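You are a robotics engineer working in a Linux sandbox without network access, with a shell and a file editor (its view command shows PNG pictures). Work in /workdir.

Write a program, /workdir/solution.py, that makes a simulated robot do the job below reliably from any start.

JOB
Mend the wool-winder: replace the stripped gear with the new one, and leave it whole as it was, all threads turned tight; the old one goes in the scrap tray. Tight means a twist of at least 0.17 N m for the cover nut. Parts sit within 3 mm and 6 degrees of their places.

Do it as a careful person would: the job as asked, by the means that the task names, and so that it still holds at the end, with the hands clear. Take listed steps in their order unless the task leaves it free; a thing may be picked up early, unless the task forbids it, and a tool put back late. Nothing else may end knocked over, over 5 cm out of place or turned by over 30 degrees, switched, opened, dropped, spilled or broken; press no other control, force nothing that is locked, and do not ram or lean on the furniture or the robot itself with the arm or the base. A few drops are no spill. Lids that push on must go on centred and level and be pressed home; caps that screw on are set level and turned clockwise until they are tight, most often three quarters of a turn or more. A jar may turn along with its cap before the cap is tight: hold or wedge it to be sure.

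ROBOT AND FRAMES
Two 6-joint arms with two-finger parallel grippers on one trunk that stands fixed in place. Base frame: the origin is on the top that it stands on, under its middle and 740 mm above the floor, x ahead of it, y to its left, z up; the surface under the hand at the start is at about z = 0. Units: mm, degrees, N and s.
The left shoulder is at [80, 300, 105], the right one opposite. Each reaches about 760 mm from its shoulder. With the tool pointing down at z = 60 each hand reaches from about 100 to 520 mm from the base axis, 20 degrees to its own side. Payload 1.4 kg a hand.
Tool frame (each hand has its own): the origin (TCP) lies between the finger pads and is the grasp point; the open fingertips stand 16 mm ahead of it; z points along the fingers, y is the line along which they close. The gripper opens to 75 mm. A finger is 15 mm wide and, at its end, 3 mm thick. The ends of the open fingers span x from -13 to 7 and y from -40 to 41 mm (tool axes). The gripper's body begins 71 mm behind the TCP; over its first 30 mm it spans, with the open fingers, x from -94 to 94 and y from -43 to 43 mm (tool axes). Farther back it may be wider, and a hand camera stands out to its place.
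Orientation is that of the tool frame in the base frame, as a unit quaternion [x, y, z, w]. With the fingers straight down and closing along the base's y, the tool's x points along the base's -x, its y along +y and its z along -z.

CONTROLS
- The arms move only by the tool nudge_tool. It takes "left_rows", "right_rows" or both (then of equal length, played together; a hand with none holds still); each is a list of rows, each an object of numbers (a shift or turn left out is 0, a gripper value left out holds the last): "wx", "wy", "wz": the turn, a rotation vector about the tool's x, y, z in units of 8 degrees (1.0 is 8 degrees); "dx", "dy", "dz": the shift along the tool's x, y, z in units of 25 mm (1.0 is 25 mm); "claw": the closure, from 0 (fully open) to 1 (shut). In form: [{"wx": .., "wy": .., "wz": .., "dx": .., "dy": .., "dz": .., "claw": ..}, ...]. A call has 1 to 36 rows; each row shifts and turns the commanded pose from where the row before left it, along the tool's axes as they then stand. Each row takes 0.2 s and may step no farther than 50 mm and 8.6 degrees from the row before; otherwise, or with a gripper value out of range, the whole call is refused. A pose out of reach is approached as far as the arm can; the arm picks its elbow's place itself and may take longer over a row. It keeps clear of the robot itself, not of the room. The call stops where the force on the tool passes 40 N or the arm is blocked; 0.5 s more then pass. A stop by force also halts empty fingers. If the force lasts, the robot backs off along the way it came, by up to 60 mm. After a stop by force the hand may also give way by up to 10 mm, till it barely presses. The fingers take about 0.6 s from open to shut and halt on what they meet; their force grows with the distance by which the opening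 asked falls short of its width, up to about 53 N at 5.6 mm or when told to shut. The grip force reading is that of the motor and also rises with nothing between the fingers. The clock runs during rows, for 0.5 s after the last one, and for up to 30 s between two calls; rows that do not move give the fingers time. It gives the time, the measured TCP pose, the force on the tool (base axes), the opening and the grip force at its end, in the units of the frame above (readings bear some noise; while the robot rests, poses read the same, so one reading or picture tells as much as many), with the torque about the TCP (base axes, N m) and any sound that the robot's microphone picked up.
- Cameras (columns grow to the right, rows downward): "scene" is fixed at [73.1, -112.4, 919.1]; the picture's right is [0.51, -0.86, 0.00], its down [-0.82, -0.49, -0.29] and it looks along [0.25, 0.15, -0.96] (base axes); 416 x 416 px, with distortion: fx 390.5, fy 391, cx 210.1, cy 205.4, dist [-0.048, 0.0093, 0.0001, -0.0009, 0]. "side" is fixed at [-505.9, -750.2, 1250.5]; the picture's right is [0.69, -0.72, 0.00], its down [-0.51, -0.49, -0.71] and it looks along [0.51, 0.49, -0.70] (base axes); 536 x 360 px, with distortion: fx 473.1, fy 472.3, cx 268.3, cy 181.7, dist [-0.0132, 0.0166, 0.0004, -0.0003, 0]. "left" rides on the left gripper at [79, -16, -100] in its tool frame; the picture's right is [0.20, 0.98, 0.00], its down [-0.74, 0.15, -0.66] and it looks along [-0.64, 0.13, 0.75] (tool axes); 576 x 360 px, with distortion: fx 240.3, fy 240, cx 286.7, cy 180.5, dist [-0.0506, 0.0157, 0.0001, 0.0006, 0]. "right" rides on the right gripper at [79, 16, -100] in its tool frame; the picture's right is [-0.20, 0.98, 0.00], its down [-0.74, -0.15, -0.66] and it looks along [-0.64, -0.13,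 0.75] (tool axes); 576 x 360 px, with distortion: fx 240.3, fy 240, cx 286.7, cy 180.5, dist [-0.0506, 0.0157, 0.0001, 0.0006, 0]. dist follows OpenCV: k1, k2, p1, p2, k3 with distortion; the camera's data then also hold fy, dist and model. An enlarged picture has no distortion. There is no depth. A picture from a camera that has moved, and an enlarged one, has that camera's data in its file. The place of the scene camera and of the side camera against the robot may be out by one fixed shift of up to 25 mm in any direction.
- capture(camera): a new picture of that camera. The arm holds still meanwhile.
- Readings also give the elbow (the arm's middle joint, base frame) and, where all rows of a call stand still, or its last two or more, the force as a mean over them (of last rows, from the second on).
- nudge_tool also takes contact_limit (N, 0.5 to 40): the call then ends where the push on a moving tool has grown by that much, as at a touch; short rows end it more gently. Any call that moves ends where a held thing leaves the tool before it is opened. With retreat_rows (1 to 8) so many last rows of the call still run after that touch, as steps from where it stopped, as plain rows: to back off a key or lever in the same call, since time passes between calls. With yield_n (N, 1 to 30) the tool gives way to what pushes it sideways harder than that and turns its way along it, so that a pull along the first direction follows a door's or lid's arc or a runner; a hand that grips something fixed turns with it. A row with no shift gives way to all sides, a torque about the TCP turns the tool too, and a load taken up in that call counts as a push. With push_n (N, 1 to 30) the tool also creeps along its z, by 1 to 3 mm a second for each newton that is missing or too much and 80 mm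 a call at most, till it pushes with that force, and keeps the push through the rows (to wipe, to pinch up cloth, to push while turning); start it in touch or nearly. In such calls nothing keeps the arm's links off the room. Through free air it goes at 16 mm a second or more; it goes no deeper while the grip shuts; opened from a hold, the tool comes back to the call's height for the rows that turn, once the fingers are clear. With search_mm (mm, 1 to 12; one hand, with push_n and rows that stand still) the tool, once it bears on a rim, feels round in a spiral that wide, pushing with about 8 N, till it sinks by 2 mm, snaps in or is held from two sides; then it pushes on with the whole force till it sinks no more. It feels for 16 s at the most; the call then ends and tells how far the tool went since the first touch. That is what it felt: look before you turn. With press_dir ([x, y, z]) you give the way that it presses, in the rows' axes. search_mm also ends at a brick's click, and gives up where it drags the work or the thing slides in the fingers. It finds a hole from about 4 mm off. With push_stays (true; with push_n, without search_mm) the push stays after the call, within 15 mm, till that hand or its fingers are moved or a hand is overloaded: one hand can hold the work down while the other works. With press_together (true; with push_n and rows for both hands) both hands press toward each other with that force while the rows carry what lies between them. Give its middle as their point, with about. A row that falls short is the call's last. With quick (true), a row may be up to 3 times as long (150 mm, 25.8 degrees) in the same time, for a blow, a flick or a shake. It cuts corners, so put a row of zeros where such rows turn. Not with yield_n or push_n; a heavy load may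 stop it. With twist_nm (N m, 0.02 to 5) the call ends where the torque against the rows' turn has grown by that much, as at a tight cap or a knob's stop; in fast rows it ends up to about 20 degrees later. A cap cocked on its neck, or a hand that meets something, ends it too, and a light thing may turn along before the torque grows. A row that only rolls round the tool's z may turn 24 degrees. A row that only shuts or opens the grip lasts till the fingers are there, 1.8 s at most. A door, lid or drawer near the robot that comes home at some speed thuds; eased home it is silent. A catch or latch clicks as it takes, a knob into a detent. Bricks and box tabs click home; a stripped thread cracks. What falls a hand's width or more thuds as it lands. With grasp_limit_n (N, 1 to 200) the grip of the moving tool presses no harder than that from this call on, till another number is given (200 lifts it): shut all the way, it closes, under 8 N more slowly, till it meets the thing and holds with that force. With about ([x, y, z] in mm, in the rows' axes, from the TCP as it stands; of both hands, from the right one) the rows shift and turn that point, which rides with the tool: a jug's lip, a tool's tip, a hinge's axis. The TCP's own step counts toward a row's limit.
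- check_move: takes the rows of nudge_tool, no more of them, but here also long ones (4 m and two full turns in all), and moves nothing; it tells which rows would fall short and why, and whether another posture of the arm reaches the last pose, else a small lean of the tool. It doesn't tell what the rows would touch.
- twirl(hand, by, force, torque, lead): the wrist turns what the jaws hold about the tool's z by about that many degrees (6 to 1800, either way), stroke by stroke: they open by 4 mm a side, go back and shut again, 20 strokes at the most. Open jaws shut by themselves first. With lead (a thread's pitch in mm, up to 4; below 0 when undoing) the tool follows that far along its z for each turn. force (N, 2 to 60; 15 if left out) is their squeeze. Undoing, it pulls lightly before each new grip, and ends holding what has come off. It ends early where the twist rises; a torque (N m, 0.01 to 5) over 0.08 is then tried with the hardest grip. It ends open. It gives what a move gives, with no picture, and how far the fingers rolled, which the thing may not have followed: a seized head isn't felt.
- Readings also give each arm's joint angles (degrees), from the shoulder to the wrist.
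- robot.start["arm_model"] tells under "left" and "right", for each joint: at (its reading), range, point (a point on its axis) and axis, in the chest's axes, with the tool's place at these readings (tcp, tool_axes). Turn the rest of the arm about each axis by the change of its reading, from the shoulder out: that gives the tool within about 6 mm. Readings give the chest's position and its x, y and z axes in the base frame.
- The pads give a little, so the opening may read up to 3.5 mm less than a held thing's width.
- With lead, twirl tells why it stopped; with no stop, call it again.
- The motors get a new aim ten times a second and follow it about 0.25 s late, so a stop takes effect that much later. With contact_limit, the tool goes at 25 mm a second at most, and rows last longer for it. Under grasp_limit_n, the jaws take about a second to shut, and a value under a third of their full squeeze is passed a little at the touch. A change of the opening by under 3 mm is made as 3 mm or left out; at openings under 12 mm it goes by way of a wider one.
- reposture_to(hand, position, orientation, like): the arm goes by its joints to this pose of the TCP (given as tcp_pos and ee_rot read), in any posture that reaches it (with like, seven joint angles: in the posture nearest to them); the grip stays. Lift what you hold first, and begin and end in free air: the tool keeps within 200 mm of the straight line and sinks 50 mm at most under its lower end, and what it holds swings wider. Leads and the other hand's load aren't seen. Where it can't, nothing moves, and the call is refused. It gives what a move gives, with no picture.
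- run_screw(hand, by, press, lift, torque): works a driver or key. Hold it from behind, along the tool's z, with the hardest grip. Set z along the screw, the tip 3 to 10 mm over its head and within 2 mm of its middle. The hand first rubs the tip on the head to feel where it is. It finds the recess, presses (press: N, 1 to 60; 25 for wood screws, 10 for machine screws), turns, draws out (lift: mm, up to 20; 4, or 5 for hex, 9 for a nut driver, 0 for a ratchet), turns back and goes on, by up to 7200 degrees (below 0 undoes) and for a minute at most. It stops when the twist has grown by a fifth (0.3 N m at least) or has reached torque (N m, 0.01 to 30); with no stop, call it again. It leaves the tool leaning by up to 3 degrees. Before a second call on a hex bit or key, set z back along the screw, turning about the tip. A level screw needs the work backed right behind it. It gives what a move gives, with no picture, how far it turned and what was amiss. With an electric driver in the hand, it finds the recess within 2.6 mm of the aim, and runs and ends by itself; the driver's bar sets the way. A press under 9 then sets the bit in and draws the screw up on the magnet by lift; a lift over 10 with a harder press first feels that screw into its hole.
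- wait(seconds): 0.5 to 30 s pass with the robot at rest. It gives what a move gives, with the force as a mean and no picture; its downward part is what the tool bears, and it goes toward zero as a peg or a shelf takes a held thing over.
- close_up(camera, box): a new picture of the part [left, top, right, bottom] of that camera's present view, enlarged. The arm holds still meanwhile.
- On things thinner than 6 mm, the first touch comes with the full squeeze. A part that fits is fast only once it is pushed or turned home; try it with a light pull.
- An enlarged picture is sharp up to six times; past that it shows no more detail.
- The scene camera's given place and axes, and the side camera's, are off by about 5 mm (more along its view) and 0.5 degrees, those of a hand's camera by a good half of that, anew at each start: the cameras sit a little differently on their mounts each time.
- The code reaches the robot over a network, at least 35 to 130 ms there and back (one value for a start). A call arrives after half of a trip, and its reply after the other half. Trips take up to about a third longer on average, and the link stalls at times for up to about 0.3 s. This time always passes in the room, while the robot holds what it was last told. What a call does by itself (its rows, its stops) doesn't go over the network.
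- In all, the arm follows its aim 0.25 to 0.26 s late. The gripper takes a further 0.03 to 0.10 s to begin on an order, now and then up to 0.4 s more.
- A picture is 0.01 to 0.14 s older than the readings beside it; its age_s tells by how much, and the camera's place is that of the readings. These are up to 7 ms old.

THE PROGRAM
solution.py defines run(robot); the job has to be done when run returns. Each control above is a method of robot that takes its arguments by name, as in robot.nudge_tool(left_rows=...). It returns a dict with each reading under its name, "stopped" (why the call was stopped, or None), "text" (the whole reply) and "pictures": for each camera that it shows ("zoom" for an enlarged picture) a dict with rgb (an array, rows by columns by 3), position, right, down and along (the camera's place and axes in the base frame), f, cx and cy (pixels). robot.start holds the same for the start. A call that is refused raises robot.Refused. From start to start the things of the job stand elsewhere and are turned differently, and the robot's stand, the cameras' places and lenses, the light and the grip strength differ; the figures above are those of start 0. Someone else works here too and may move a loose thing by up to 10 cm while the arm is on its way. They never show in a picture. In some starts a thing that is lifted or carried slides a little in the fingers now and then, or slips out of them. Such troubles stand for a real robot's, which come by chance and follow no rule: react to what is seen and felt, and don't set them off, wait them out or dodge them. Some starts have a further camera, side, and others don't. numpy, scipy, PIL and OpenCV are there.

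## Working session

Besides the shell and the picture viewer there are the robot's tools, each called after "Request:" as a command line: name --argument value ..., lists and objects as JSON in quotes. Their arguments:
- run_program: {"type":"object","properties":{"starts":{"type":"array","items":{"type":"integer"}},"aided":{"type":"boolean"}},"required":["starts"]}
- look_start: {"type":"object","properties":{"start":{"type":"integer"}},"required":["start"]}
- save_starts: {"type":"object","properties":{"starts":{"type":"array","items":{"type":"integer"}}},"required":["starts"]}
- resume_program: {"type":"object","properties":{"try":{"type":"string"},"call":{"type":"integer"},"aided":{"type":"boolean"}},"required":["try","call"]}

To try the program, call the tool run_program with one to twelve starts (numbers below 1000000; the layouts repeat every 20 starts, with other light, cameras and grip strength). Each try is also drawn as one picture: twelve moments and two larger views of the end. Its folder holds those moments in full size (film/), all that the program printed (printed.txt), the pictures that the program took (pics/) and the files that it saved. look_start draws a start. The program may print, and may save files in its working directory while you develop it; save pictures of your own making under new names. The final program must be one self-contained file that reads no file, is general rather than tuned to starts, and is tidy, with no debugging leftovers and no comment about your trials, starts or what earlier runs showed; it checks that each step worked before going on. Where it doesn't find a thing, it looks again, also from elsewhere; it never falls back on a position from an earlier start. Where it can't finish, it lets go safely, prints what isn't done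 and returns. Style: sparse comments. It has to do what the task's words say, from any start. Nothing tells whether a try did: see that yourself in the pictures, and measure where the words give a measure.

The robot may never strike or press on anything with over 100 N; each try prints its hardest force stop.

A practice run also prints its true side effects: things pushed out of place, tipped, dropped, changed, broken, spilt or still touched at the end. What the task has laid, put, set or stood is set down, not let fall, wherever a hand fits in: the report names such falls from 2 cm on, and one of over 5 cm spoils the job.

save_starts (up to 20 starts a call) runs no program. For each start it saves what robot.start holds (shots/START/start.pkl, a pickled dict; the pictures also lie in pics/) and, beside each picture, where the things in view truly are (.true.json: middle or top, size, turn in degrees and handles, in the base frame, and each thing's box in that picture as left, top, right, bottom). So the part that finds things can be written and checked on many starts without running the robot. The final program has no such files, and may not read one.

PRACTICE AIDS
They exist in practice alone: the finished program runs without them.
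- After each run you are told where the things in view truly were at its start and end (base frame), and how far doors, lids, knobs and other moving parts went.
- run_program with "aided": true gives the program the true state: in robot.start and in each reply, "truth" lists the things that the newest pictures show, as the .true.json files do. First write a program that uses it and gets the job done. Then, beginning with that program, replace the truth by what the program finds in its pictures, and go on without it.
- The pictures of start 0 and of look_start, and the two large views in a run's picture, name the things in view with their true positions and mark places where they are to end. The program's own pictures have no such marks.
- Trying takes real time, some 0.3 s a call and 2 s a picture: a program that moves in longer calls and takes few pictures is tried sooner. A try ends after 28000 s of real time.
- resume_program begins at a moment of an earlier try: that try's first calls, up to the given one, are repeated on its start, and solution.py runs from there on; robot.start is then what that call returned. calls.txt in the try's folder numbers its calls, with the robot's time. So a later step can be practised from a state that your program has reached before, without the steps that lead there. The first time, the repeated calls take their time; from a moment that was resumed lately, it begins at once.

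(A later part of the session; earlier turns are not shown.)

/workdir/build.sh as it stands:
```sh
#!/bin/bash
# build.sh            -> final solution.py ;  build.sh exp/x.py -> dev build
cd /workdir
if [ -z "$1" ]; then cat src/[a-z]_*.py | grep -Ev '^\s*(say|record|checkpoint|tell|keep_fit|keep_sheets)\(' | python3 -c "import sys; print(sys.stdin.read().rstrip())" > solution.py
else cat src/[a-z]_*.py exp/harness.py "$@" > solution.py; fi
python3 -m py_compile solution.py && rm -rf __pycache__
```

```bash
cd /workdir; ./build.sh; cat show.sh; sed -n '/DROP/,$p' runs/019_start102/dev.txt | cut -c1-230
```

```text
#!/bin/bash
# show.sh run [grep -v patterns]
R=$(ls -d /workdir/runs/$1* | head -1); tail -n 4 $R/printed.txt
sed 's/stopped in row \([0-9]*\) (\(left\|right\) hand): the force on the tool changed by as much as was asked.*heard/touch \1 heard/; s/ heard=None//; s/  */ /g; s/\[ /[/g' $R/dev.txt | cut -c1-${W:-170}
DROP cone n 88 (290.4 196.5 94.8 yaw -99.6 tilt 1.7)
SETBACK the cone has slipped out 
      truth winder base [298.0, 108.0, 52.0] -100.0 0 [6.0, 97.0]
      truth winding cone [221.0, 178.0, 24.0] -102.0 99 [-15.0, 64.0]
== checkpoint 90 setback t=135
   winder left 0.74 1693 [-0.4   0.34  0.14  0.05 -0.12 -0.24] play [-0.25 -0.28 -0.08] (308.2 107.9 0.0 yaw -100.0 tilt 0.0)
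   candidates [('1.30', array([231.26, 178.88,  27.  ])), ('0.60', array([201.29, 187.27,  31.  ])), ('0.57', array([323.98, 154.53,  44.71])), ('0.56', array([305.25,  59.37,  28.6 ]))]
== checkpoint 107 sheets cone [231.26 178.88  27.  ] t=164
   shapes [('1.63', '(266.5 165.7 30.8 yaw 60.1 tilt 80.2)', '100'), ('1.66', '(266.0 165.4 31.2 yaw 77.0 tilt 80.8)', '99'), ('1.08', '(191.8 189.9 28.9 yaw -109.7 tilt 87.5)', '87'), ('1.64', '(267.1 166.0 31.1 yaw 31.1 tilt 80.
   sight 108 cone 0.81 233 [-1.48 -0.65 -0.08 -1.02  0.49  1.39] (266.7 166.8 30.7 yaw 76.1 tilt 81.8)
      truth winding cone [221.0, 178.0, 24.0] -102.0 99 [-15.0, 64.0]
   fetch left pitch 50 (223.8 180.7 31.9 yaw -20.2 tilt 48.4) 30
      [111]  row 19 (row 19: the arm would meet the robot's body; short by 6.0 mm and 0.0 degrees)
SETBACK the hand was stopped on its way 
      truth winder base [298.0, 108.0, 52.0] -100.0 0 [6.0, 97.0]
      truth winding cone [221.0, 178.0, 24.0] -102.0 99 [-15.0, 64.0]
== checkpoint 112 setback t=171
   winder left 0.75 1616 [-1.11  0.49  0.04 -0.08 -0.16  0.11] play [-0.5  -0.76 -0.03] (308.6 107.8 0.0 yaw -100.1 tilt 0.0)
   candidates [('1.30', array([231.26, 178.88,  27.  ])), ('0.61', array([201.29, 187.27,  31.  ])), ('0.59', array([320.84, 154.53,  45.  ])), ('0.56', array([305.25,  59.37,  28.6 ]))]
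== checkpoint 130 sheets cone [231.26 178.88  27.  ] t=202
   shapes [('1.65', '(265.9 165.4 32.2 yaw 74.2 tilt 79.9)', '100'), ('1.64', '(266.5 166.5 30.7 yaw 91.3 tilt 81.7)', '98'), ('1.10', '(194.2 186.3 27.8 yaw -122.1 tilt 84.3)', '84'), ('1.64', '(265.8 164.9 30.1 yaw 45.7 tilt 82.
   sight 131 cone 0.81 233 [-0.32 -1.86 -0.08 -1.89 -0.73 -1.77] (266.4 165.6 30.4 yaw 75.4 tilt 81.8)
      truth winding cone [221.0, 178.0, 24.0] -102.0 99 [-15.0, 64.0]
   fetch left pitch 50 (223.6 179.6 31.7 yaw -20.2 tilt 48.4) 30
      [134]  row 19 (row 19: the arm would meet the robot's body; short by 4.0 mm and 0.0 degrees)
SETBACK the hand was stopped on its way 
      truth winder base [298.0, 108.0, 52.0] -100.0 0 [6.0, 97.0]
      truth winding cone [221.0, 178.0, 24.0] -102.0 99 [-15.0, 64.0]
== checkpoint 135 setback t=209
   winder left 0.74 1613 [-0.61  0.46 -0.26 -0.06 -0.16  0.02] play [-0.42 -0.41  0.15] (308.8 107.7 0.0 yaw -100.1 tilt 0.0)
   candidates [('1.30', array([231.26, 178.88,  27.  ])), ('0.61', array([201.29, 187.27,  31.  ])), ('0.58', array([320.84, 154.53,  45.  ])), ('0.57', array([305.25,  59.37,  28.6 ]))]
== checkpoint 153 sheets cone [231.26 178.88  27.  ] t=241
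   shapes [('1.64', '(266.4 165.8 32.7 yaw 73.8 tilt 79.9)', '100'), ('1.67', '(266.3 164.6 31.3 yaw 88.9 tilt 81.3)', '99'), ('1.08', '(191.8 188.5 28.3 yaw -123.1 tilt 81.9)', '82'), ('1.63', '(266.9 165.2 31.1 yaw 45.5 tilt 81.
   sight 154 cone 0.82 236 [-1.32 -0.73  0.09 -0.66  1.01  2.18] (266.8 166.1 31.1 yaw 87.7 tilt 81.6)
      truth winding cone [221.0, 178.0, 24.0] -102.0 99 [-15.0, 64.0]
   fetch left pitch 50 (224.3 181.1 32.2 yaw -17.9 tilt 48.5) 30
      [157]  row 19 (row 19: the arm would meet the robot's body; short by 3.0 mm and 0.0 degrees)
SETBACK the hand was stopped on its way 
      truth winder base [298.0, 108.0, 52.0] -100.0 0 [6.0, 97.0]
      truth winding cone [221.0, 178.0, 24.0] -102.0 99 [-15.0, 64.0]
== checkpoint 158 setback t=248
   winder left 0.74 1608 [-0.74  0.33 -0.13 -0.07 -0.13  0.03] play [-0.36 -0.52  0.08] (309.0 107.6 0.0 yaw -100.2 tilt 0.0)
   candidates [('1.30', array([231.26, 178.88,  27.  ])), ('0.61', array([201.29, 187.27,  31.  ])), ('0.58', array([323.98, 154.53,  44.71])), ('0.57', array([305.25,  59.37,  28.6 ]))]
== checkpoint 176 sheets cone [231.26 178.88  27.  ] t=279
   shapes [('1.64', '(268.1 165.6 30.7 yaw 86.3 tilt 81.0)', '99'), ('1.66', '(266.6 165.4 30.7 yaw 101.6 tilt 82.9)', '97'), ('1.08', '(195.5 188.1 28.4 yaw -134.4 tilt 88.3)', '88'), ('1.63', '(266.5 164.3 31.7 yaw 58.0 tilt 80.
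   sight 177 cone 0.82 233 [-0.6   0.14 -0.29  1.1   0.6   1.02] (266.9 165.7 31.1 yaw 100.6 tilt 81.6)
      truth winding cone [221.0, 178.0, 24.0] -102.0 99 [-15.0, 64.0]
   fetch left pitch 50 (224.3 180.4 32.2 yaw -18.8 tilt 48.4) 30
      [180]  row 20 (row 20: the arm would meet the robot's body; short by 24.0 mm and 0.0 degrees)
SETBACK the hand was stopped on its way 
      truth winder base [298.0, 108.0, 52.0] -100.0 0 [6.0, 97.0]
      truth winding cone [221.0, 178.0, 24.0] -102.0 99 [-15.0, 64.0]
== checkpoint 181 setback t=286
===== free_hands  n 181 t 286 15:03:44
== checkpoint 184 free_hands t=291
===== withdraw  n 184 t 291 15:03:51
== checkpoint 186 withdraw t=296
```

```bash
cd /workdir && sed -n '/DROP/,$p' runs/019_start108/dev.txt | cut -c1-230
```

```text
DROP hand wheel n 141 (284.9 119.8 69.0 yaw -78.9 tilt 1.3)
SETBACK the hand wheel has slipped out 
      truth winder base [314.0, 106.0, 52.0] -75.0 0 [6.0, 97.0]
      truth hand wheel [229.0, 108.0, 15.0] -33.0 148 [-17.0, 47.0]
== checkpoint 143 setback t=206
   winder left 0.82 1513 [-1.12  0.22 -0.08  0.05  0.    0.28] play [ 0.05 -0.79  0.05] (323.9 99.1 0.0 yaw -76.0 tilt 0.0)
   winder tries ['0.44', '0.44', '0.44'] 1479
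   winder tries ['0.45', '0.45', '0.45'] 1633
   candidates [('1.63', array([245.2 ,  92.66,  13.  ])), ('0.67', array([236.94, 305.57,  13.4 ])), ('0.67', array([261.81, 185.31,  33.  ])), ('0.67', array([511.29, -67.79,  53.  ]))]
== checkpoint 171 sheets hand wheel [245.2   92.66  13.  ] t=247
   shapes [('1.75', '(239.6 100.3 20.6 yaw -81.1 tilt 34.5)', '34'), ('1.74', '(240.8 98.5 19.6 yaw -72.3 tilt 32.7)', '33'), ('1.76', '(239.7 99.9 19.5 yaw -79.9 tilt 32.0)', '32'), ('1.51', '(245.1 96.9 12.6 yaw -78.3 tilt 9.9)'
   wide 0.60 0.60
   sight 172 hand wheel 0.60 250 [-0.01  0.95  0.75  0.6   0.54 -5.78] (240.9 99.9 19.8 yaw -85.9 tilt 32.0)
      truth hand wheel [228.0, 107.0, 15.0] -27.0 148 [-18.0, 48.0]
   fetch right pitch 10 (246.2 94.0 35.4 yaw 162.9 tilt 23.4) 53.5
   sight 177 hand wheel 0.73 178 [  -0.14   -0.91    0.64    0.49   -0.05 -119.72] (240.3 99.7 20.8 yaw 154.5 tilt 31.6)
      [179] stopped in row 4 (right hand): the force on the tool changed by as much as was asked; the commanded pose now l heard=None
      [180] stopped in row 5 (right hand): the force on the tool changed by as much as was asked; the commanded pose now l heard=None
      [181] stopped in row 3 (right hand): the force on the tool changed by as much as was asked; the commanded pose now l heard=None
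SETBACK the hand does not get down to the hand wheel 
      truth winder base [314.0, 106.0, 52.0] -75.0 0 [6.0, 97.0]
      truth hand wheel [228.0, 107.0, 15.0] -27.0 148 [-18.0, 48.0]
== checkpoint 182 setback t=286
   winder left 0.79 1506 [-0.71 -0.08  0.16  0.03  0.06  0.1 ] play [ 0.18 -0.48 -0.11] (324.0 99.0 0.0 yaw -76.0 tilt 0.0)
   candidates [('1.63', array([246.54,  93.99,  13.  ])), ('0.67', array([263.14, 184.98,  33.  ])), ('0.65', array([236.94, 305.57,  13.4 ])), ('0.64', array([511.29, -67.79,  53.  ]))]
== checkpoint 202 sheets hand wheel [246.54  93.99  13.  ] t=326
   shapes [('1.77', '(240.0 98.9 19.4 yaw 153.1 tilt 33.9)', '34'), ('1.76', '(241.0 98.8 18.5 yaw 156.8 tilt 29.3)', '29'), ('1.76', '(240.4 100.9 19.8 yaw 160.2 tilt 34.4)', '34'), ('1.44', '(242.2 98.0 12.0 yaw 154.6 tilt 6.0)'
   wide 0.57 0.57
   sight 203 hand wheel 0.57 232 [-0.18 -1.91  0.3  -0.56  1.87 -2.01] (241.1 100.3 19.8 yaw 150.8 tilt 32.2)
      truth hand wheel [228.0, 107.0, 15.0] -27.0 148 [-18.0, 48.0]
   fetch right pitch 10 (246.6 94.5 35.4 yaw 159.7 tilt 23.3) 53.5
   wide 0.54 0.55
   sight 208 hand wheel 0.54 180 [ 1.39  0.93  0.3  -1.26 -3.33  0.11] (239.7 100.0 20.7 yaw 150.8 tilt 35.7)
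   at grasp [ 0.48  1.13  0.81 -0.21  0.14  0.14] [0.9 1.5 0.4]
   wide 0.38 0.45
   sight 217 hand wheel 0.38 203 [ 1.3   1.35 -0.94  0.71  0.94  1.65] (236.0 97.0 38.6 yaw 152.5 tilt 34.7)
   wide 0.37 0.45
   sight 218 hand wheel 0.37 201 [ 1.22  0.51 -1.38  0.55  0.93 -0.88] (235.9 97.1 38.5 yaw 149.9 tilt 34.7)
   wide 0.57 0.58
   sight 220 hand wheel 0.57 204 [ 1.4   1.34 -0.64  1.92  0.58 -2.59] (223.1 58.2 30.7 yaw 123.3 tilt 1.0)
      [222] stopped in row 3 (right hand): the force on the tool changed by as much as was asked; the commanded pose now l heard=None
   lower [10.23 -6.87 14.64] [-1.78 -3.37 -0.3 ] [-0.6 -0.1 -0.7] True
      [223] stopped in row 4 (right hand): the force on the tool changed by as much as was asked; the commanded pose now l heard=None
   lower [10.23 -7.16 14.57] [-1.71 -3.5  -0.25] [ 0.4 -0.1  1. ] True
SETBACK the hand wheel does not come to stand at its place 
      truth winder base [314.0, 106.0, 52.0] -75.0 0 [6.0, 97.0]
      truth hand wheel [222.0, 57.0, 15.0] -49.0 148 [-17.0, 46.0]
== checkpoint 224 setback t=411
   wide 0.51 0.59
   sight 229 hand wheel 0.51 205 [ 1.09 -0.69  0.49 -2.03 -3.49 -0.48] (323.4 -111.9 23.5 yaw -46.6 tilt 4.0)
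      [231] stopped in row 3 (right hand): the force on the tool changed by as much as was asked; the commanded pose now l heard=None
   lower [-0.51 -0.8  14.23] [ 0.63  0.44 -0.34] [-1.2  0.   0.2] True
      [232] stopped in row 4 (right hand): the force on the tool changed by as much as was asked; the commanded pose now l heard=None
   lower [-0.69 -0.39 14.24] [ 0.38  0.39 -0.31] [-0.3 -0.9  1.1] True
SETBACK the hand wheel does not come to stand at its place 
      truth winder base [314.0, 106.0, 52.0] -75.0 0 [6.0, 97.0]
      truth hand wheel [324.0, -105.0, 15.0] 137.0 148 [-18.0, 48.0]
== checkpoint 233 setback t=436
   wide 0.55 0.62
   sight 238 hand wheel 0.55 183 [ -1.33   0.91   2.26  -0.35  -2.02 -78.83] (273.0 -194.9 27.7 yaw -66.0 tilt 2.1)
      [240] stopped in row 5 (right hand): the force on the tool changed by as much as was asked; the commanded pose now l heard=None
   lower [ 1.3  -1.68 17.11] [-0.99 -0.74  0.2 ] [0.4 1.9 4.2] True
      [241] stopped in row 4 (right hand): the force on the tool changed by as much as was asked; the commanded pose now l heard=None
   lower [ 1.88 -2.46 17.16] [-0.85  0.01 -0.05] [-1.1 -0.6  0.8] True
SETBACK the hand wheel does not come to stand at its place 
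      truth winder base [314.0, 106.0, 52.0] -75.0 0 [6.0, 97.0]
      truth hand wheel [272.0, -183.0, 15.0] -85.0 148 [-18.0, 48.0]
== checkpoint 242 setback t=460
===== free_hands  n 242 t 460 15:13:54
   wide 0.57 0.58
   sight 247 hand wheel 0.57 179 [ 0.01  0.05  0.6   0.5  -1.04 -0.26] (242.1 -279.1 25.8 yaw -85.5 tilt 1.3)
      [249] stopped in row 5 (right hand): the force on the tool changed by as much as was asked; the commanded pose now l heard=None
   lower [-0.72  1.17 17.12] [ 0.13  0.2  -0.18] [ 2.4 -0.2  6.8] True
      [250] stopped in row 3 (right hand): the force on the tool changed by as much as was asked; the commanded pose now l heard=None
   lower [-0.92  1.28 17.42] [ 0.25  0.21 -0.19] [-1.3  0.4  0.7] True
SETBACK the hand wheel does not come to stand at its place 
      truth winder base [314.0, 106.0, 52.0] -75.0 0 [6.0, 97.0]
      truth hand wheel [247.0, -270.0, 15.0] 176.0 148 [-19.0, 49.0]
== checkpoint 251 setback t=483
===== free_hands  n 251 t 483 15:15:05
   wide 0.58 0.62
   sight 256 hand wheel 0.58 191 [-0.79 -0.15  0.84  0.49 -0.44  0.97] (407.3 -156.4 26.2 yaw 1.1 tilt 0.9)
      [258] stopped in row 3 (right hand): the force on the tool changed by as much as was asked; the commanded pose now l heard=None
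   lower [-0.24 -0.96 16.57] [-0.27 -0.96  0.97] [-1.1 -0.9 -0.5] True
      [259] stopped in row 4 (right hand): the force on the tool changed by as much as was asked; the commanded pose now l heard=None
   lower [-0.51  0.15 16.63] [-0.53 -0.29  0.57] [0.7 0.2 0.6] True
SETBACK the hand wheel does not come to stand at its place 
      truth winder base [314.0, 106.0, 52.0] -75.0 0 [6.0, 97.0]
      truth hand wheel [403.0, -139.0, 15.0] -98.0 148 [-19.0, 48.0]
== checkpoint 260 setback t=505
===== abandon  n 260 t 505 15:16:23
      [261] stopped in row 4 (right hand): the force on the tool changed by as much as was asked; the commanded pose now l heard=None
   lower [-0.01 -0.28 17.  ] [ 0. -0.  0.] [-0.8 -0.6  0.4] True
      [262] stopped in row 4 (right hand): the force on the tool changed by as much as was asked; the commanded pose now l heard=None
   lower [-0.08  0.41 17.41] [ 0.   -0.17  0.02] [-0.9 -1.2  0.7] True
== checkpoint 264 abandon t=510
===== withdraw  n 264 t 510 15:16:35
== checkpoint 266 withdraw t=517
```

```bash
cd /workdir && W=190 ./show.sh 019_start103 | sed -n '/DROP/,$p' | grep -v "winder left\|checkpoint\|winder base\|touch" | head -120
```

```text
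DROP stripped gear n 472 (248.2 -35.9 43.3 yaw 160.9 tilt 2.4)
SETBACK the stripped gear has slipped out 
 truth stripped gear [247.0, -28.0, 21.0] 168.0 24 [5.0, 38.0]
 spot cover 120 0.26 (305.9 116.2 6.0 yaw -97.4 tilt 0.0) was (227.3 115.2 6.8 yaw -87.2 tilt 0.3)
 wide 0.07 0.08
 sight 484 cover 0.07 26 [3.54 0.51 0.96 -0.01 0.02 0.58] (305.9 112.6 7.0 yaw -96.8 tilt 0.0)
 wide 0.02 0.08
 sight 487 cover 0.02 56 [1.79 0.16 0.28 -0. 0. 2.13] (305.5 114.4 6.3 yaw -103.3 tilt 0.0)
 wide 0.08 0.08
 sight 490 cover 0.08 29 [2.87 2.09 1.95 -0.02 0.03 -0.67] (308.0 113.3 7.9 yaw -90.1 tilt 0.0)
 wide 0.02 0.07
 sight 493 cover 0.02 128 [-1.91 -0.38 -0.85 -0. 0. 2.58] (306.3 118.1 5.2 yaw -110.8 tilt 0.0)
 wide 0.07 0.12
 sight 496 cover 0.07 29 [1.91 2.39 1.28 -0.03 0.01 2.43] (308.5 114.6 7.3 yaw -79.0 tilt 0.0)
 candidates [('1.36', array([257.35, -21.7 , 13. ])), ('1.34', array([253.41, -22.59, 15. ])), ('0.75', array([313.61, 81.38, 24.71])), ('0.62', array([305.58, 170.17, 15. ]))]
 shapes [('1.57', '(255.3 -27.6 13.7 yaw 159.0 tilt 28.1)', '28'), ('1.55', '(250.9 -28.0 23.2 yaw -102.7 tilt 25.0)', '155'), ('1.56', '(255.3 -28.0 13.7 yaw 167.1 tilt 26.7)', '27'), ('1.5
 sight 507 stripped gear 0.66 35 [-0.54 -0.05 -0.44 5.69 -2.65 -3.63] (255.9 -27.8 13.5 yaw 154.5 tilt 23.0)
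 truth stripped gear [247.0, -28.0, 21.0] 168.0 24 [5.0, 38.0]
 fetch left pitch 0 (245.1 -27.8 38.9 yaw 4.5 tilt 23.0) 15.5
 sight 511 stripped gear 0.56 52 [-1.45 -0.44 -0.21 -1.51 1.58 -0.21] (257.4 -28.0 13.9 yaw 154.4 tilt 25.1)
 at grasp [-0.33 -0.62 -0.09 -0.21 0.08 -0.12] [0.3 -0.3 0.8]
 wide 0.39 0.45
 sight 520 stripped gear 0.39 32 [-0.51 -0.75 -0.18 -1.38 -0.72 -1.53] (257.5 -26.9 32.8 yaw 153.1 tilt 25.1)
 wide 0.40 0.51
 sight 522 stripped gear 0.51 34 [0.39 0.62 0.54 0.59 -0.47 0.04] (222.3 -64.6 26.7 yaw 82.5 tilt 0.4)
 lower [0.15 -0.09 1.64] [0.04 -0.24 -0.12] [-1. 1.6 0.4] True
 lower [0.15 0.31 1.25] [0.04 -0.24 -0.18] [-0.6 1.7 -0.3] True
 sight 528 stripped gear 0.56 55 [-0.43 1.15 0.45 -0.32 1.14 1.34] (220.6 -64.7 7.7 yaw 83.4 tilt 1.2)
 truth stripped gear [216.0, -64.0, 15.0] 99.0 0 [6.0, 24.0]
===== lift_off stripped gear n 529 t 860 15:36:48
===== scrap stripped gear n 529 t 860 15:36:48
 tray 0.99 (240.4 -188.4 6.0 yaw -157.7 tilt 0.0) was (237.6 -185.7 6.0 yaw -159.0 tilt 0.0)
 spot stripped gear 16 0.96 (221.3 -63.4 6.0 yaw 83.4 tilt 0.0) was (220.6 -64.7 7.7 yaw 83.4 tilt 1.2)
 sight 536 stripped gear 0.73 57 [0.2 0.42 1.02 -0.54 -0.47 0.51] (220.9 -63.1 7.0 yaw 83.9 tilt 0.7)
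 sight 539 stripped gear 0.73 55 [0.02 -0.95 -0.09 -0.15 -0.03 -0.14] (221.8 -63.2 6.9 yaw 83.8 tilt 0.9)
 at grasp [0.02 0.25 0.51 -0.01 -0. 0.17] [-0.7 -1.2 1.7]
 sight 546 stripped gear 0.68 32 [0.63 -0.19 -0.23 -0.08 0.16 0.22] (222.5 -61.5 21.0 yaw 83.9 tilt 0.8)
DROP stripped gear n 547 (241.5 -144.7 44.2 yaw 68.7 tilt 0.5)
SETBACK the stripped gear has slipped out 
 truth stripped gear [236.0, -123.0, 15.0] 87.0 0 [6.0, 24.0]
 spot cover 120 0.21 (305.3 115.9 6.0 yaw -98.1 tilt 0.0) was (227.3 115.2 6.8 yaw -87.2 tilt 0.3)
 candidates [('0.85', array([240.3 , -118.53, 15. ])), ('0.65', array([207.44, -437.89, 23.8 ])), ('0.62', array([312.91, 82.01, 25.22])), ('0.58', array([196.9 , -166.76, 24.71]))]
 shapes [('1.34', '(239.7 -125.1 15.3 yaw 71.8 tilt 33.0)', '33'), ('1.35', '(239.7 -124.4 14.5 yaw 64.4 tilt 33.5)', '33'), ('1.34', '(237.1 -119.9 24.0 yaw 114.8 tilt 32.9)', '147'), ('1.3
 wide 0.40 0.45
 sight 569 stripped gear 0.40 45 [0.93 -0.62 -1.7 -1.55 -2.95 4.22] (241.2 -124.6 13.1 yaw 69.6 tilt 33.2)
 truth stripped gear [236.0, -123.0, 15.0] 87.0 0 [6.0, 24.0]
 fetch left pitch 0 (231.9 -112.6 36.2 yaw -50.4 tilt 33.2) 15.5
 wide 0.12 0.30
 sight 574 stripped gear 0.30 57 [4. 2.8 -3.76 0.94 -3.35 -8.91] (241.7 -122.1 7.5 yaw 61.5 tilt 31.0)
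 at grasp [-0.01 0.15 0.28 -0.07 0.07 0.13] [-0.4 1.3 0.1]
 width 0.0
SETBACK the fingers have missed the stripped gear 
 truth stripped gear [237.0, -128.0, 15.0] 90.0 0 [6.0, 24.0]
 spot cover 120 0.21 (300.7 122.6 6.0 yaw -100.6 tilt 0.0) was (227.3 115.2 6.8 yaw -87.2 tilt 0.3)
 candidates [('0.82', array([240.3 , -122.53, 15. ])), ('0.65', array([312.91, 82.01, 25.22])), ('0.60', array([239.19, -136.47, 11. ])), ('0.54', array([254.24, -131.64, 11. ]))]
 shapes [('1.34', '(240.1 -129.8 14.6 yaw 75.9 tilt 34.2)', '34'), ('1.33', '(239.0 -128.9 14.6 yaw 63.2 tilt 34.4)', '34'), ('1.31', '(237.0 -123.9 22.3 yaw 114.2 tilt 33.1)', '147'), ('1.3
 wide 0.26 0.49
 sight 598 stripped gear 0.49 48 [2.3 -0.9 -4.48 -1.96 -2.17 -4.09] (243.1 -129.9 10.4 yaw 72.7 tilt 34.5)
 truth stripped gear [237.0, -128.0, 15.0] 90.0 0 [6.0, 24.0]
 fetch left pitch 0 (232.7 -118.2 33.2 yaw -67.3 tilt 34.5) 15.5
 wide 0.17 0.27
 sight 603 stripped gear 0.17 40 [0.14 -2.13 -2.14 0.3 3.67 5.22] (245.8 -131.1 9.7 yaw 76.9 tilt 36.4)
 at grasp [0.16 0.36 0.23 -0.03 0.02 -0.09] [0.6 2. 0.9]
 width 0.0
SETBACK the fingers have missed the stripped gear 
 truth stripped gear [240.0, -136.0, 15.0] 60.0 0 [6.0, 24.0]
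 spot cover 120 0.25 (305.3 116.3 6.0 yaw -97.4 tilt 0.0) was (227.3 115.2 6.8 yaw -87.2 tilt 0.3)
 wide 0.01 0.12
 sight 618 cover 0.12 33 [5.65 -0.96 -0.09 0.01 0.23 -1.6 ] (303.6 110.9 5.9 yaw -99.0 tilt 0.2)
 wide 0.02 0.09
 sight 621 cover 0.02 54 [-0.53 0.51 -0. -0.01 -0.01 1.96] (305.9 116.7 6.0 yaw -103.5 tilt 0.0)
 wide 0.05 0.09
 sight 624 cover 0.05 26 [3.38 0.68 1.11 -0. 0.02 -0.63] (306.0 113.0 7.1 yaw -90.0 tilt 0.0)
 wide 0.02 0.07
 sight 627 cover 0.02 131 [-2.33 0.89 -0.74 0.01 0.07 2.12] (307.1 118.1 5.3 yaw -111.3 tilt 0.1)
 wide 0.02 0.11
 sight 630 cover 0.02 28 [2.59 0.93 1.16 -0.01 0.01 0.84] (306.6 113.9 7.2 yaw -80.6 tilt 0.0)
 candidates [('0.83', array([244.3 , -134.53, 15. ])), ('0.81', array([244.52, -137.8 , 15. ])), ('0.74', array([254.24, -139.64, 15. ])), ('0.73', array([251.12, -139.58, 15. ]))]
 shapes [('1.37', '(242.6 -139.1 11.6 yaw 77.8 tilt 26.8)', '27'), ('1.37', '(239.3 -133.2 22.7 yaw 110.9 tilt 34.8)', '145'), ('1.37', '(242.3 -138.4 14.4 yaw 69.1 tilt 31.9)', '32'), ('1.3
 wide 0.37 0.43
 sight 641 stripped gear 0.37 41 [-2. -0.85 0.18 -3.07 -2.52 -8.72] (239.6 -131.4 21.5 yaw 118.7 tilt 32.3)
 truth stripped gear [240.0, -136.0, 15.0] 60.0 0 [6.0, 24.0]
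SETBACK the hands have no room at the stripped gear 
 truth stripped gear [240.0, -136.0, 15.0] 60.0 0 [6.0, 24.0]
 spot cover 120 0.20 (304.5 120.0 6.0 yaw -100.5 tilt 0.0) was (227.3 115.2 6.8 yaw -87.2 tilt 0.3)
 candidates [('0.82', array([244.3 , -134.53, 15. ])), ('0.81', array([244.52, -137.8 , 15. ])), ('0.74', array([254.24, -139.64, 15. ])), ('0.73', array([251.12, -139.58, 15. ]))]
 shapes [('1.40', '(241.9 -137.2 13.6 yaw 108.4 tilt 32.6)', '33'), ('1.37', '(243.0 -139.0 13.7 yaw 99.2 tilt 33.1)', '33'), ('1.36', '(240.4 -133.6 22.4 yaw 80.0 tilt 31.9)', '148'), ('1.3
 wide 0.42 0.42
 sight 663 stripped gear 0.42 44 [-0.45 -2.57 -4.78 -4.12 -1.21 0.56] (245.6 -138.9 10.1 yaw 110.2 tilt 32.4)
 truth stripped gear [240.0, -136.0, 15.0] 60.0 0 [6.0, 24.0]
 fetch right pitch 0 (236.7 -127.1 33.4 yaw 110.2 tilt 32.4) 15.5
 wide 0.40 0.36
 sight 667 stripped gear 0.40 50 [1.14 -0.86 -4.82 2.64 -3.92 -3.28] (247.7 -139.7 5.6 yaw 106.6 tilt 27.9)
SETBACK the hand does not get down to the stripped gear 
 truth stripped gear [245.0, -141.0, 15.0] 63.0 0 [6.0, 24.0]
===== free_hands n 672 t 1098 15:44:16
===== withdraw n 675 t 1103 15:44:24
```

```bash
cd /workdir && W=170 ./show.sh 019_start109 | sed -n '/DROP cover/,$p' | grep -v "checkpoint\|touch" | head -150
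```

```text
DROP cover n 502 (304.6 199.3 75.0 yaw -90.8 tilt 0.1)
SETBACK the cover has slipped out 
 truth winder base [273.0, 196.0, 52.0] -91.0 0 [6.0, 97.0]
 truth gear cover [375.0, 203.0, 23.0] -92.0 4 [6.0, 39.0]
 truth cover nut [278.0, 378.0, 15.0] 44.0 0 [6.0, 24.0]
 truth cover nut [217.0, 32.0, 15.0] 63.0 0 [6.0, 24.0]
 winder left 0.74 1250 [0.41 -0.42 0.09 -0.06 -0.01 -0.09] play [0.03 0.04 -0.05] (275.2 194.5 0.0 yaw -91.2 tilt 0.0)
 winder tries ['0.51', '0.51', '0.51'] 1439
 winder left 0.51 1439 [-1.05 0.53 -0.2 -0.13 0. 0.31] play [-0.28 -0.49 0.13] (275.6 195.0 0.0 yaw -91.0 tilt 0.0)
 wide 0.07 0.16
 sight 520 cover 0.07 706 [1.48 0.02 4.62 1.47 -0.87 -0.43] (275.8 208.6 46.0 yaw -91.5 tilt 1.7)
 winder tries ['0.46', '0.23', '0.17'] 1439
 winder left 0.46 1439 [-0.38 0. 0.47 0.05 -0.2 0.05] play [0. -0.25 -0.21] (275.5 195.2 0.0 yaw -91.0 tilt 0.0)
 wide 0.16 0.22
 sight 528 cover 0.16 491 [-1.7 -0.59 -0.15 -0.38 -1.16 2.6 ] (275.2 212.0 41.2 yaw -88.4 tilt 1.2)
 candidates [('1.02', array([383.29, 208.15, 9.22])), ('0.82', array([386.53, 237.88, 9. ])), ('0.67', array([380.95, 157.97, 9. ])), ('0.61', array([202.1 , 218.29, 9.09
 shapes [('1.35', '(377.9 202.9 12.9 yaw -92.8 tilt 4.6)', '5'), ('1.32', '(377.1 203.6 13.5 yaw -92.6 tilt 10.9)', '11'), ('1.38', '(378.3 202.2 13.0 yaw -91.6 tilt 6.0)
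 sight 541 cover 0.82 587 [-0.62 -0.31 0.44 5.17 0.29 -0.1 ] (378.0 202.8 13.5 yaw -91.9 tilt 3.8)
 truth gear cover [375.0, 203.0, 23.0] -92.0 4 [6.0, 39.0]
 truth cover nut [278.0, 378.0, 15.0] 44.0 0 [6.0, 24.0]
 truth cover nut [217.0, 32.0, 15.0] 63.0 0 [6.0, 24.0]
 fetch left pitch 0 (377.8 200.3 35.9 yaw -1.9 tilt 3.8) 9.5
 sight 547 cover 0.83 732 [-0.98 -0.01 -0.63 -0.71 -0.02 0.04] (378.0 203.9 12.9 yaw -91.8 tilt 3.8)
 at grasp [-0.12 0.42 0.01 -0.33 0.11 0.13] [1.2 -0.2 0.4]
 sight 558 cover 0.85 668 [-0.33 -1.1 1.38 0.08 0.21 -0.13] (377.1 206.5 31.9 yaw -92.0 tilt 4.0)
 sight 562 cover 0.84 670 [0.02 0.1 0.14 -0.03 0. -0.13] (369.5 171.7 25.8 yaw -92.3 tilt 0.5)
 lower [-1.02 0.98 0.45] [0.1 0.08 0.25] [-1.7 0.5 -0.8] True
 sight 569 cover 0.82 720 [1.06 -0.49 0.08 -0.21 -0.19 -0.18] (367.2 170.7 6.5 yaw -91.9 tilt 0.3)
 truth gear cover [365.0, 172.0, 16.0] -92.0 0 [6.0, 25.0]
 truth cover nut [278.0, 378.0, 15.0] 44.0 0 [6.0, 24.0]
 truth cover nut [217.0, 32.0, 15.0] 63.0 0 [6.0, 24.0]
===== lift_off cover n 570 t 934 15:41:32
===== lift_off stripped gear n 570 t 934 15:41:32
 winder left 0.66 668 [0.31 -0.33 -0.52 0.42 0.2 -0.23] play [0.16 0.26 0.27] (275.4 195.0 0.0 yaw -91.0 tilt 0.0)
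 at grasp [-0.17 -0.07 0.04 -0.22 0.08 0.05] [-1.2 0.1 2.5]
 sight 583 stripped gear 0.61 25 [-0.35 -0.31 0.63 -0.02 0.79 0.55] (278.2 203.1 43.5 yaw -82.9 tilt 0.9)
 sight 585 stripped gear 0.66 32 [0.09 -0.01 0.46 -0.03 -0.08 -0.03] (275.6 -19.9 25.5 yaw 135.2 tilt 0.3)
 lower [0.8 0.69 1.46] [0.24 0.07 0.19] [-1.5 2.5 -0.5] True
 lower [1.5 1.1 1.58] [0.24 0.07 0.29] [-0.6 1.8 0.3] True
 sight 591 stripped gear 0.69 54 [0.09 1.07 0.46 0.07 1.1 -0.52] (278.8 -17.7 8.0 yaw 134.9 tilt 0.9)
 truth stripped gear [277.0, -17.0, 15.0] 135.0 0 [6.0, 24.0]
===== scrap stripped gear n 592 t 965 15:42:53
 tray 0.95 (167.1 -117.7 6.0 yaw -114.8 tilt 0.0) was (166.9 -117.2 6.0 yaw -113.7 tilt 0.0)
 spot stripped gear 16 1.00 (279.4 -17.7 6.0 yaw 134.9 tilt 0.0) was (278.8 -17.7 8.0 yaw 134.9 tilt 0.9)
 sight 599 stripped gear 0.61 59 [-0.15 1.24 0.49 -0.75 0.13 0.16] (278.7 -18.7 6.5 yaw 135.1 tilt 0.8)
 sight 602 stripped gear 0.68 55 [1.42 -0.34 -0.44 0.18 -1.06 0.15] (277.9 -17.5 6.1 yaw 135.2 tilt 1.1)
 at grasp [-0.16 -0.28 -0.75 0.12 0.06 -0.39] [0.5 -0.8 0.5]
 sight 607 stripped gear 0.66 33 [-0.37 0.13 0.56 0.07 0.13 -0.44] (278.4 -17.8 19.9 yaw 134.8 tilt 0.9)
 tray 0.83 (165.7 -118.6 6.0 yaw -116.0 tilt 0.0) was (167.1 -117.7 6.0 yaw -114.8 tilt 0.0)
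 wide 0.47 0.48
 sight 611 stripped gear 0.47 33 [-0.33 0.32 0.49 0.01 0.42 -0.13] (168.1 -120.2 27.9 yaw 74.7 tilt 0.8)
 lower [0.31 0.75 0.02] [0.03 -0.19 -0.12] [-0.4 -0.5 1.3] True
 sight 616 stripped gear 0.57 35 [-0.31 1.2 0.33 -2.56 -1.46 0.57] (166.2 -116.9 10.3 yaw 75.4 tilt 3.1)
 truth stripped gear [166.0, -117.0, 19.0] 75.0 6 [8.0, 29.0]
===== lay_on new gear n 617 t 1004 15:44:10
 spot new gear 16 0.97 (267.4 -210.6 6.0 yaw 0.0 tilt 0.0) was (268.1 -209.0 6.0 yaw 0.0 tilt 0.0)
 sight 621 new gear 0.74 58 [-3.37 -0.25 1.11 -0.03 -0.84 3.76] (264.0 -210.8 7.1 yaw 3.8 tilt 0.8)
 sight 624 new gear 0.72 55 [-0.11 1.37 -0.78 -0.12 -0.16 0.21] (263.9 -209.4 6.3 yaw 4.0 tilt 1.0)
 at grasp [0.19 0.16 -0.01 -0.21 0.06 -0.12] [0. -0.4 0.2]
 wide 0.63 0.63
 sight 633 new gear 0.63 34 [-0.47 -0.02 0.35 0.03 0.22 -0.09] (263.9 -208.5 21.6 yaw 3.9 tilt 0.8)
 sight 635 new gear 0.73 34 [0.22 0.27 0.23 0.24 -0.24 0.05] (276.9 -54.3 24.3 yaw 98.4 tilt 0.4)
 lower [-0.51 -0.66 0.96] [-0.24 0.26 0.27] [-0.9 -0.7 0. ] True
 sight 640 new gear 0.79 56 [-0.21 0.24 0.02 -0.05 -1.14 -0.03] (276.0 -55.2 7.0 yaw 98.7 tilt 1.0)
 truth new gear [276.0, -54.0, 15.0] -6.0 0 [6.0, 24.0]
 spot new gear 16 0.99 (280.6 -58.2 6.0 yaw 98.7 tilt 0.0) was (276.0 -55.2 7.0 yaw 98.7 tilt 1.0)
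 sight 646 new gear 0.81 59 [3.36 2.2 2.26 -0.26 1.28 -0.24] (277.9 -55.2 8.3 yaw 98.5 tilt 1.3)
 sight 649 new gear 0.81 57 [0.45 -0.26 -0.64 -0.14 -0.22 0.08] (278.1 -54.7 7.6 yaw 98.5 tilt 1.1)
 at grasp [0.22 -0.05 -0.03 -0.05 -0.29 0.09] [0.4 0.6 -0.2]
 sight 657 new gear 0.75 33 [0.86 0.53 0.11 0.13 -0.26 -0.22] (276.4 -53.3 24.4 yaw 98.3 tilt 0.8)
 winder left 0.64 419 [0.14 -0.1 0.11 0.38 0.06 -0.23] play [0.05 0.1 -0.03] (275.3 195.0 0.0 yaw -91.1 tilt 0.0)
 spot cover 120 0.18 (262.5 286.7 6.0 yaw -92.9 tilt 0.0) was (367.2 170.7 6.5 yaw -91.9 tilt 0.3)
 sight 666 new gear 0.79 33 [-0.23 -0.02 -0.37 -0.1 0.27 0.05] (276.1 201.7 68.7 yaw -113.6 tilt 0.4)
 offer 68.4 [0.1 0.78 0.25 0.12 0.43 -0.01]
 winder left 0.63 425 [-0.12 -0.17 -0.35 0.25 0.1 -0.1 ] play [0.08 -0.03 0.21] (275.2 195.0 0.0 yaw -91.1 tilt 0.0)
 sight 675 new gear 0.73 20 [-0.23 -0.11 -0.29 -0.14 0.25 -0.04] (274.8 202.3 39.9 yaw -113.8 tilt 0.2)
 offer 40.0 [0.01 -0.54 -0.09 0.06 0.21 -0.25]
 lower [0.03 0.01 0.6 ] [0.5 -0.27 -0.14] [0.3 -0.1 0.7] True
 winder left 0.66 662 [1.05 -0.19 -0.03 0.27 0.26 -0.21] play [0.15 0.83 -0.03] (275.1 194.8 0.0 yaw -91.1 tilt 0.0)
 spot cover 120 0.24 (259.5 280.4 6.0 yaw -74.7 tilt 0.0) was (367.2 170.7 6.5 yaw -91.9 tilt 0.3)
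 wide 0.00 0.15
 sight 684 cover 0.15 123 [-2.38 -4.05 7.13 -7.36 1.4 -4.13] (254.9 281.6 13.1 yaw -78.8 tilt 7.5)
 wide 0.02 0.37
 sight 687 cover 0.37 78 [-1.44 -2.37 6.02 -4.45 1.29 -1.87] (256.9 281.5 12.0 yaw -84.5 tilt 4.6)
 wide 0.00 0.00
 sight 690 cover 0.00 68 [0.02 -0.4 -0.16 -0. -0.02 2.64] (259.1 280.2 5.8 yaw -64.0 tilt 0.0)
 wide 0.02 0.29
 sight 693 cover 0.29 83 [-5.91 -0.02 2.52 -0.27 1.24 -0.92] (259.5 286.3 8.5 yaw -91.6 tilt 1.3)
 wide 0.01 0.00
 sight 696 cover 0.01 83 [0.46 -0.58 0.01 -0. 0.02 -1.02] (259.2 279.7 6.0 yaw -59.7 tilt 0.0)
 sight 697 new gear 0.75 22 [0.1 -0.55 -0.03 -1.05 0.4 0.11] (274.9 202.3 20.6 yaw -113.6 tilt 1.4)
 seat 0.5 0.6 1.4
 truth winder base [273.0, 196.0, 52.0] -91.0 0 [6.0, 97.0]
 truth new gear [273.0, 203.0, 29.0] 142.0 0 [20.0, 38.0]
===== lay_on cover n 698 t 1082 15:47:37
 spot cover 16 0.61 (360.3 170.8 6.0 yaw -98.5 tilt 0.0) was (367.2 170.7 6.5 yaw -91.9 tilt 0.3)
 sight 704 cover 0.84 689 [-0.68 -0.28 -0.47 -0.32 0.22 0.06] (366.9 171.4 6.1 yaw -91.8 tilt 0.6)
 sight 709 cover 0.82 740 [-1.63 0.36 0.48 -0.12 -0.25 0.57] (367.4 173.0 6.5 yaw -91.3 tilt 0.7)
 at grasp [-0.03 0.4 0.28 0.08 -0.02 -0.09] [0.1 -0.5 0.4]
 [717] stopped in row 2 (left hand): the held thing left the tool; the commanded pose is now the measured one
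SETBACK the cover has slipped out 
 truth winder base [273.0, 196.0, 52.0] -91.0 0 [6.0, 97.0]
 truth gear cover [366.0, 173.0, 16.0] -91.0 0 [6.0, 25.0]
 truth cover nut [278.0, 378.0, 15.0] 44.0 0 [6.0, 24.0]
 truth cover nut [217.0, 32.0, 15.0] 63.0 0 [6.0, 24.0]
 winder left 0.78 1256 [0.01 -0.19 0.16 -0.1 0.02 -0.02] play [0.09 0.02 -0.1 ] (275.2 194.8 0.0 yaw -91.1 tilt 0.0)
 candidates [('1.05', array([371.74, 174.92, 9. ])), ('1.04', array([351.79, 164.72, 51. ])), ('0.90', array([354.95, 157.97, 55. ])), ('0.87', array([348.99, 160.76, 51.
 shapes [('1.37', '(367.8 171.5 6.3 yaw -91.4 tilt 3.0)', '3'), ('1.30', '(367.6 172.2 7.5 yaw -92.3 tilt 6.2)', '6'), ('1.12', '(366.3 181.9 10.5 yaw -91.7 tilt 11.1)', 
 sight 739 cover 0.83 559 [-0.83 0.89 0.44 3.52 -0.09 -0.11] (368.7 172.3 6.7 yaw -91.5 tilt 0.5)
 truth gear cover [366.0, 173.0, 16.0] -91.0 0 [6.0, 25.0]
 truth cover nut [278.0, 378.0, 15.0] 44.0 0 [6.0, 24.0]
 truth cover nut [217.0, 32.0, 15.0] 63.0 0 [6.0, 24.0]
 fetch left pitch 0 (368.5 171.4 29.2 yaw -1.5 tilt 0.5) 9.5
 sight 745 cover 0.82 732 [0.49 -0.61 -0.43 -0.9 0.11 -0.09] (368.1 171.9 6.3 yaw -91.6 tilt 0.4)
 at grasp [0.92 0.23 -1.09 -0.13 -0.26 0.05] [2. 0.1 1.1]
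 sight 756 cover 0.83 670 [0.1 -0.07 0.29 0.04 -0.09 -0.26] (368.6 172.2 24.1 yaw -91.7 tilt 0.4)
 sight 760 cover 0.83 671 [0.03 0.18 -0.3 0.07 0.02 -0.03] (368.9 170.1 24.5 yaw -91.9 tilt 0.2)
 lower [-0.88 0.47 0.52] [0.07 0.32 0.42] [-0.5 -0.6 -0.4] True
 sight 767 cover 0.83 730 [0.71 -0.11 0.54 0.05 -0.1 -0.25] (367.6 170.5 7.1 yaw -91.6 tilt 0.3)
 truth gear cover [366.0, 171.0, 16.0] -91.0 0 [6.0, 25.0]
 truth cover nut [278.0, 378.0, 15.0] 44.0 0 [6.0, 24.0]
 truth cover nut [217.0, 32.0, 15.0] 63.0 0 [6.0, 24.0]
===== lay_on cover n 768 t 1176 15:50:09
 spot cover 16 0.62 (363.3 169.0 6.0 yaw -95.0 tilt 0.0) was (367.6 170.5 7.1 yaw -91.6 tilt 0.3)
 sight 774 cover 0.84 684 [0.7 -0.03 -0.54 -0.36 0.12 0.05] (367.6 169.8 6.5 yaw -91.5 tilt 0.6)
 sight 779 cover 0.83 732 [-0.92 -0.05 -0.48 0.22 -0.14 0.1 ] (367.5 170.7 6.0 yaw -91.4 tilt 0.4)
 at grasp [-0.26 0.28 0.35 0.02 -0.28 -0.11] [3.1 0.1 3. ]
 sight 787 cover 0.82 667 [-0.05 0.34 0.56 0.2 0.05 -0.13] (367.6 171.3 20.5 yaw -91.4 tilt 0.2)
 winder left 0.72 334 [0.47 -0.28 -0.03 0.09 -0.03 -0.15] play [0.18 0.33 0.04] (275.1 194.7 0.0 yaw -91.1 tilt 0.0)
 sight 799 cover 0.79 669 [0.21 -0.04 -0.01 -0.02 0.13 0.16] (275.5 209.3 68.7 yaw -91.1 tilt 0.2)
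 offer 68.4 [0.48 0.06 0.32 0.22 -0.04 0.06]
 winder left 0.74 361 [0.1 -0.53 -0.02 -0.08 0.03 -0.12] play [0.37 0.05 -0.02] (275.1 194.8 0.0 yaw -91.1 tilt 0.0)
 sight 811 cover 0.79 668 [-0.07 0.01 -0.01 0.06 -0.06 -0.01] (274.8 209.5 58.9 yaw -91.2 tilt 0.4)
 offer 58.9 [0.33 -0.61 -0. 0.36 -0.02 -0.07]
 winder left 0.75 373 [-0.47 0.2 0.15 0.06 -0.01 0.15] play [-0.16 -0.33 -0.09] (275.1 194.8 0.0 yaw -91.1 tilt 0.0)
 sight 823 cover 0.79 667 [0.02 0.01 -0. -0.02 -0.01 0. ] (274.4 209.8 58.8 yaw -91.2 tilt 0.1)
 offer 58.9 [0.08 -0.99 -0.15 0. 0.06 -0.06]
 winder left 0.76 362 [-0.44 0.72 0.3 -0.17 0.09 -0.05] play [-0.52 -0.38 -0.22] (275.2 194.8 0.0 yaw -91.1 tilt 0.0)
 sight 834 cover 0.79 668 [0.16 0.24 0.1 0.08 -0.02 0. ] (275.4 209.9 58.0 yaw -91.4 tilt 0.2)
 offer 58.9 [-0.06 -0.05 -0.91 0.17 0.01 -0.3 ]
 lower [-1.38 -0.8 13.23] [-0.45 0.49 -0.38] [-0.4 0.6 0. ] True
 lower [-0.97 -0.89 13.12] [-0.45 0.61 -0.38] [1.2 0.7 0.4] True
 winder tries ['0.53', '0.43', '0.43'] 1334
 winder left 0.53 1334 [-1.25 -1.32 0.74 2.34 -0.14 0.85] play [0.03 -0.01 -0.53] (274.1 196.1 0.0 yaw -90.6 tilt 0.0)
 wide 0.48 0.73
 sight 845 cover 0.73 687 [0.28 1.83 -5.84 2.85 -3.7 -0.41] (274.8 209.7 46.7 yaw -91.4 tilt 4.7)
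 seat 3.1 7.3 4.7
SETBACK the cover is not in its seat 
 truth winder base [273.0, 196.0, 52.0] -91.0 0 [6.0, 97.0]
 truth gear cover [272.0, 211.0, 56.0] -91.0 5 [38.0, 75.0]
```

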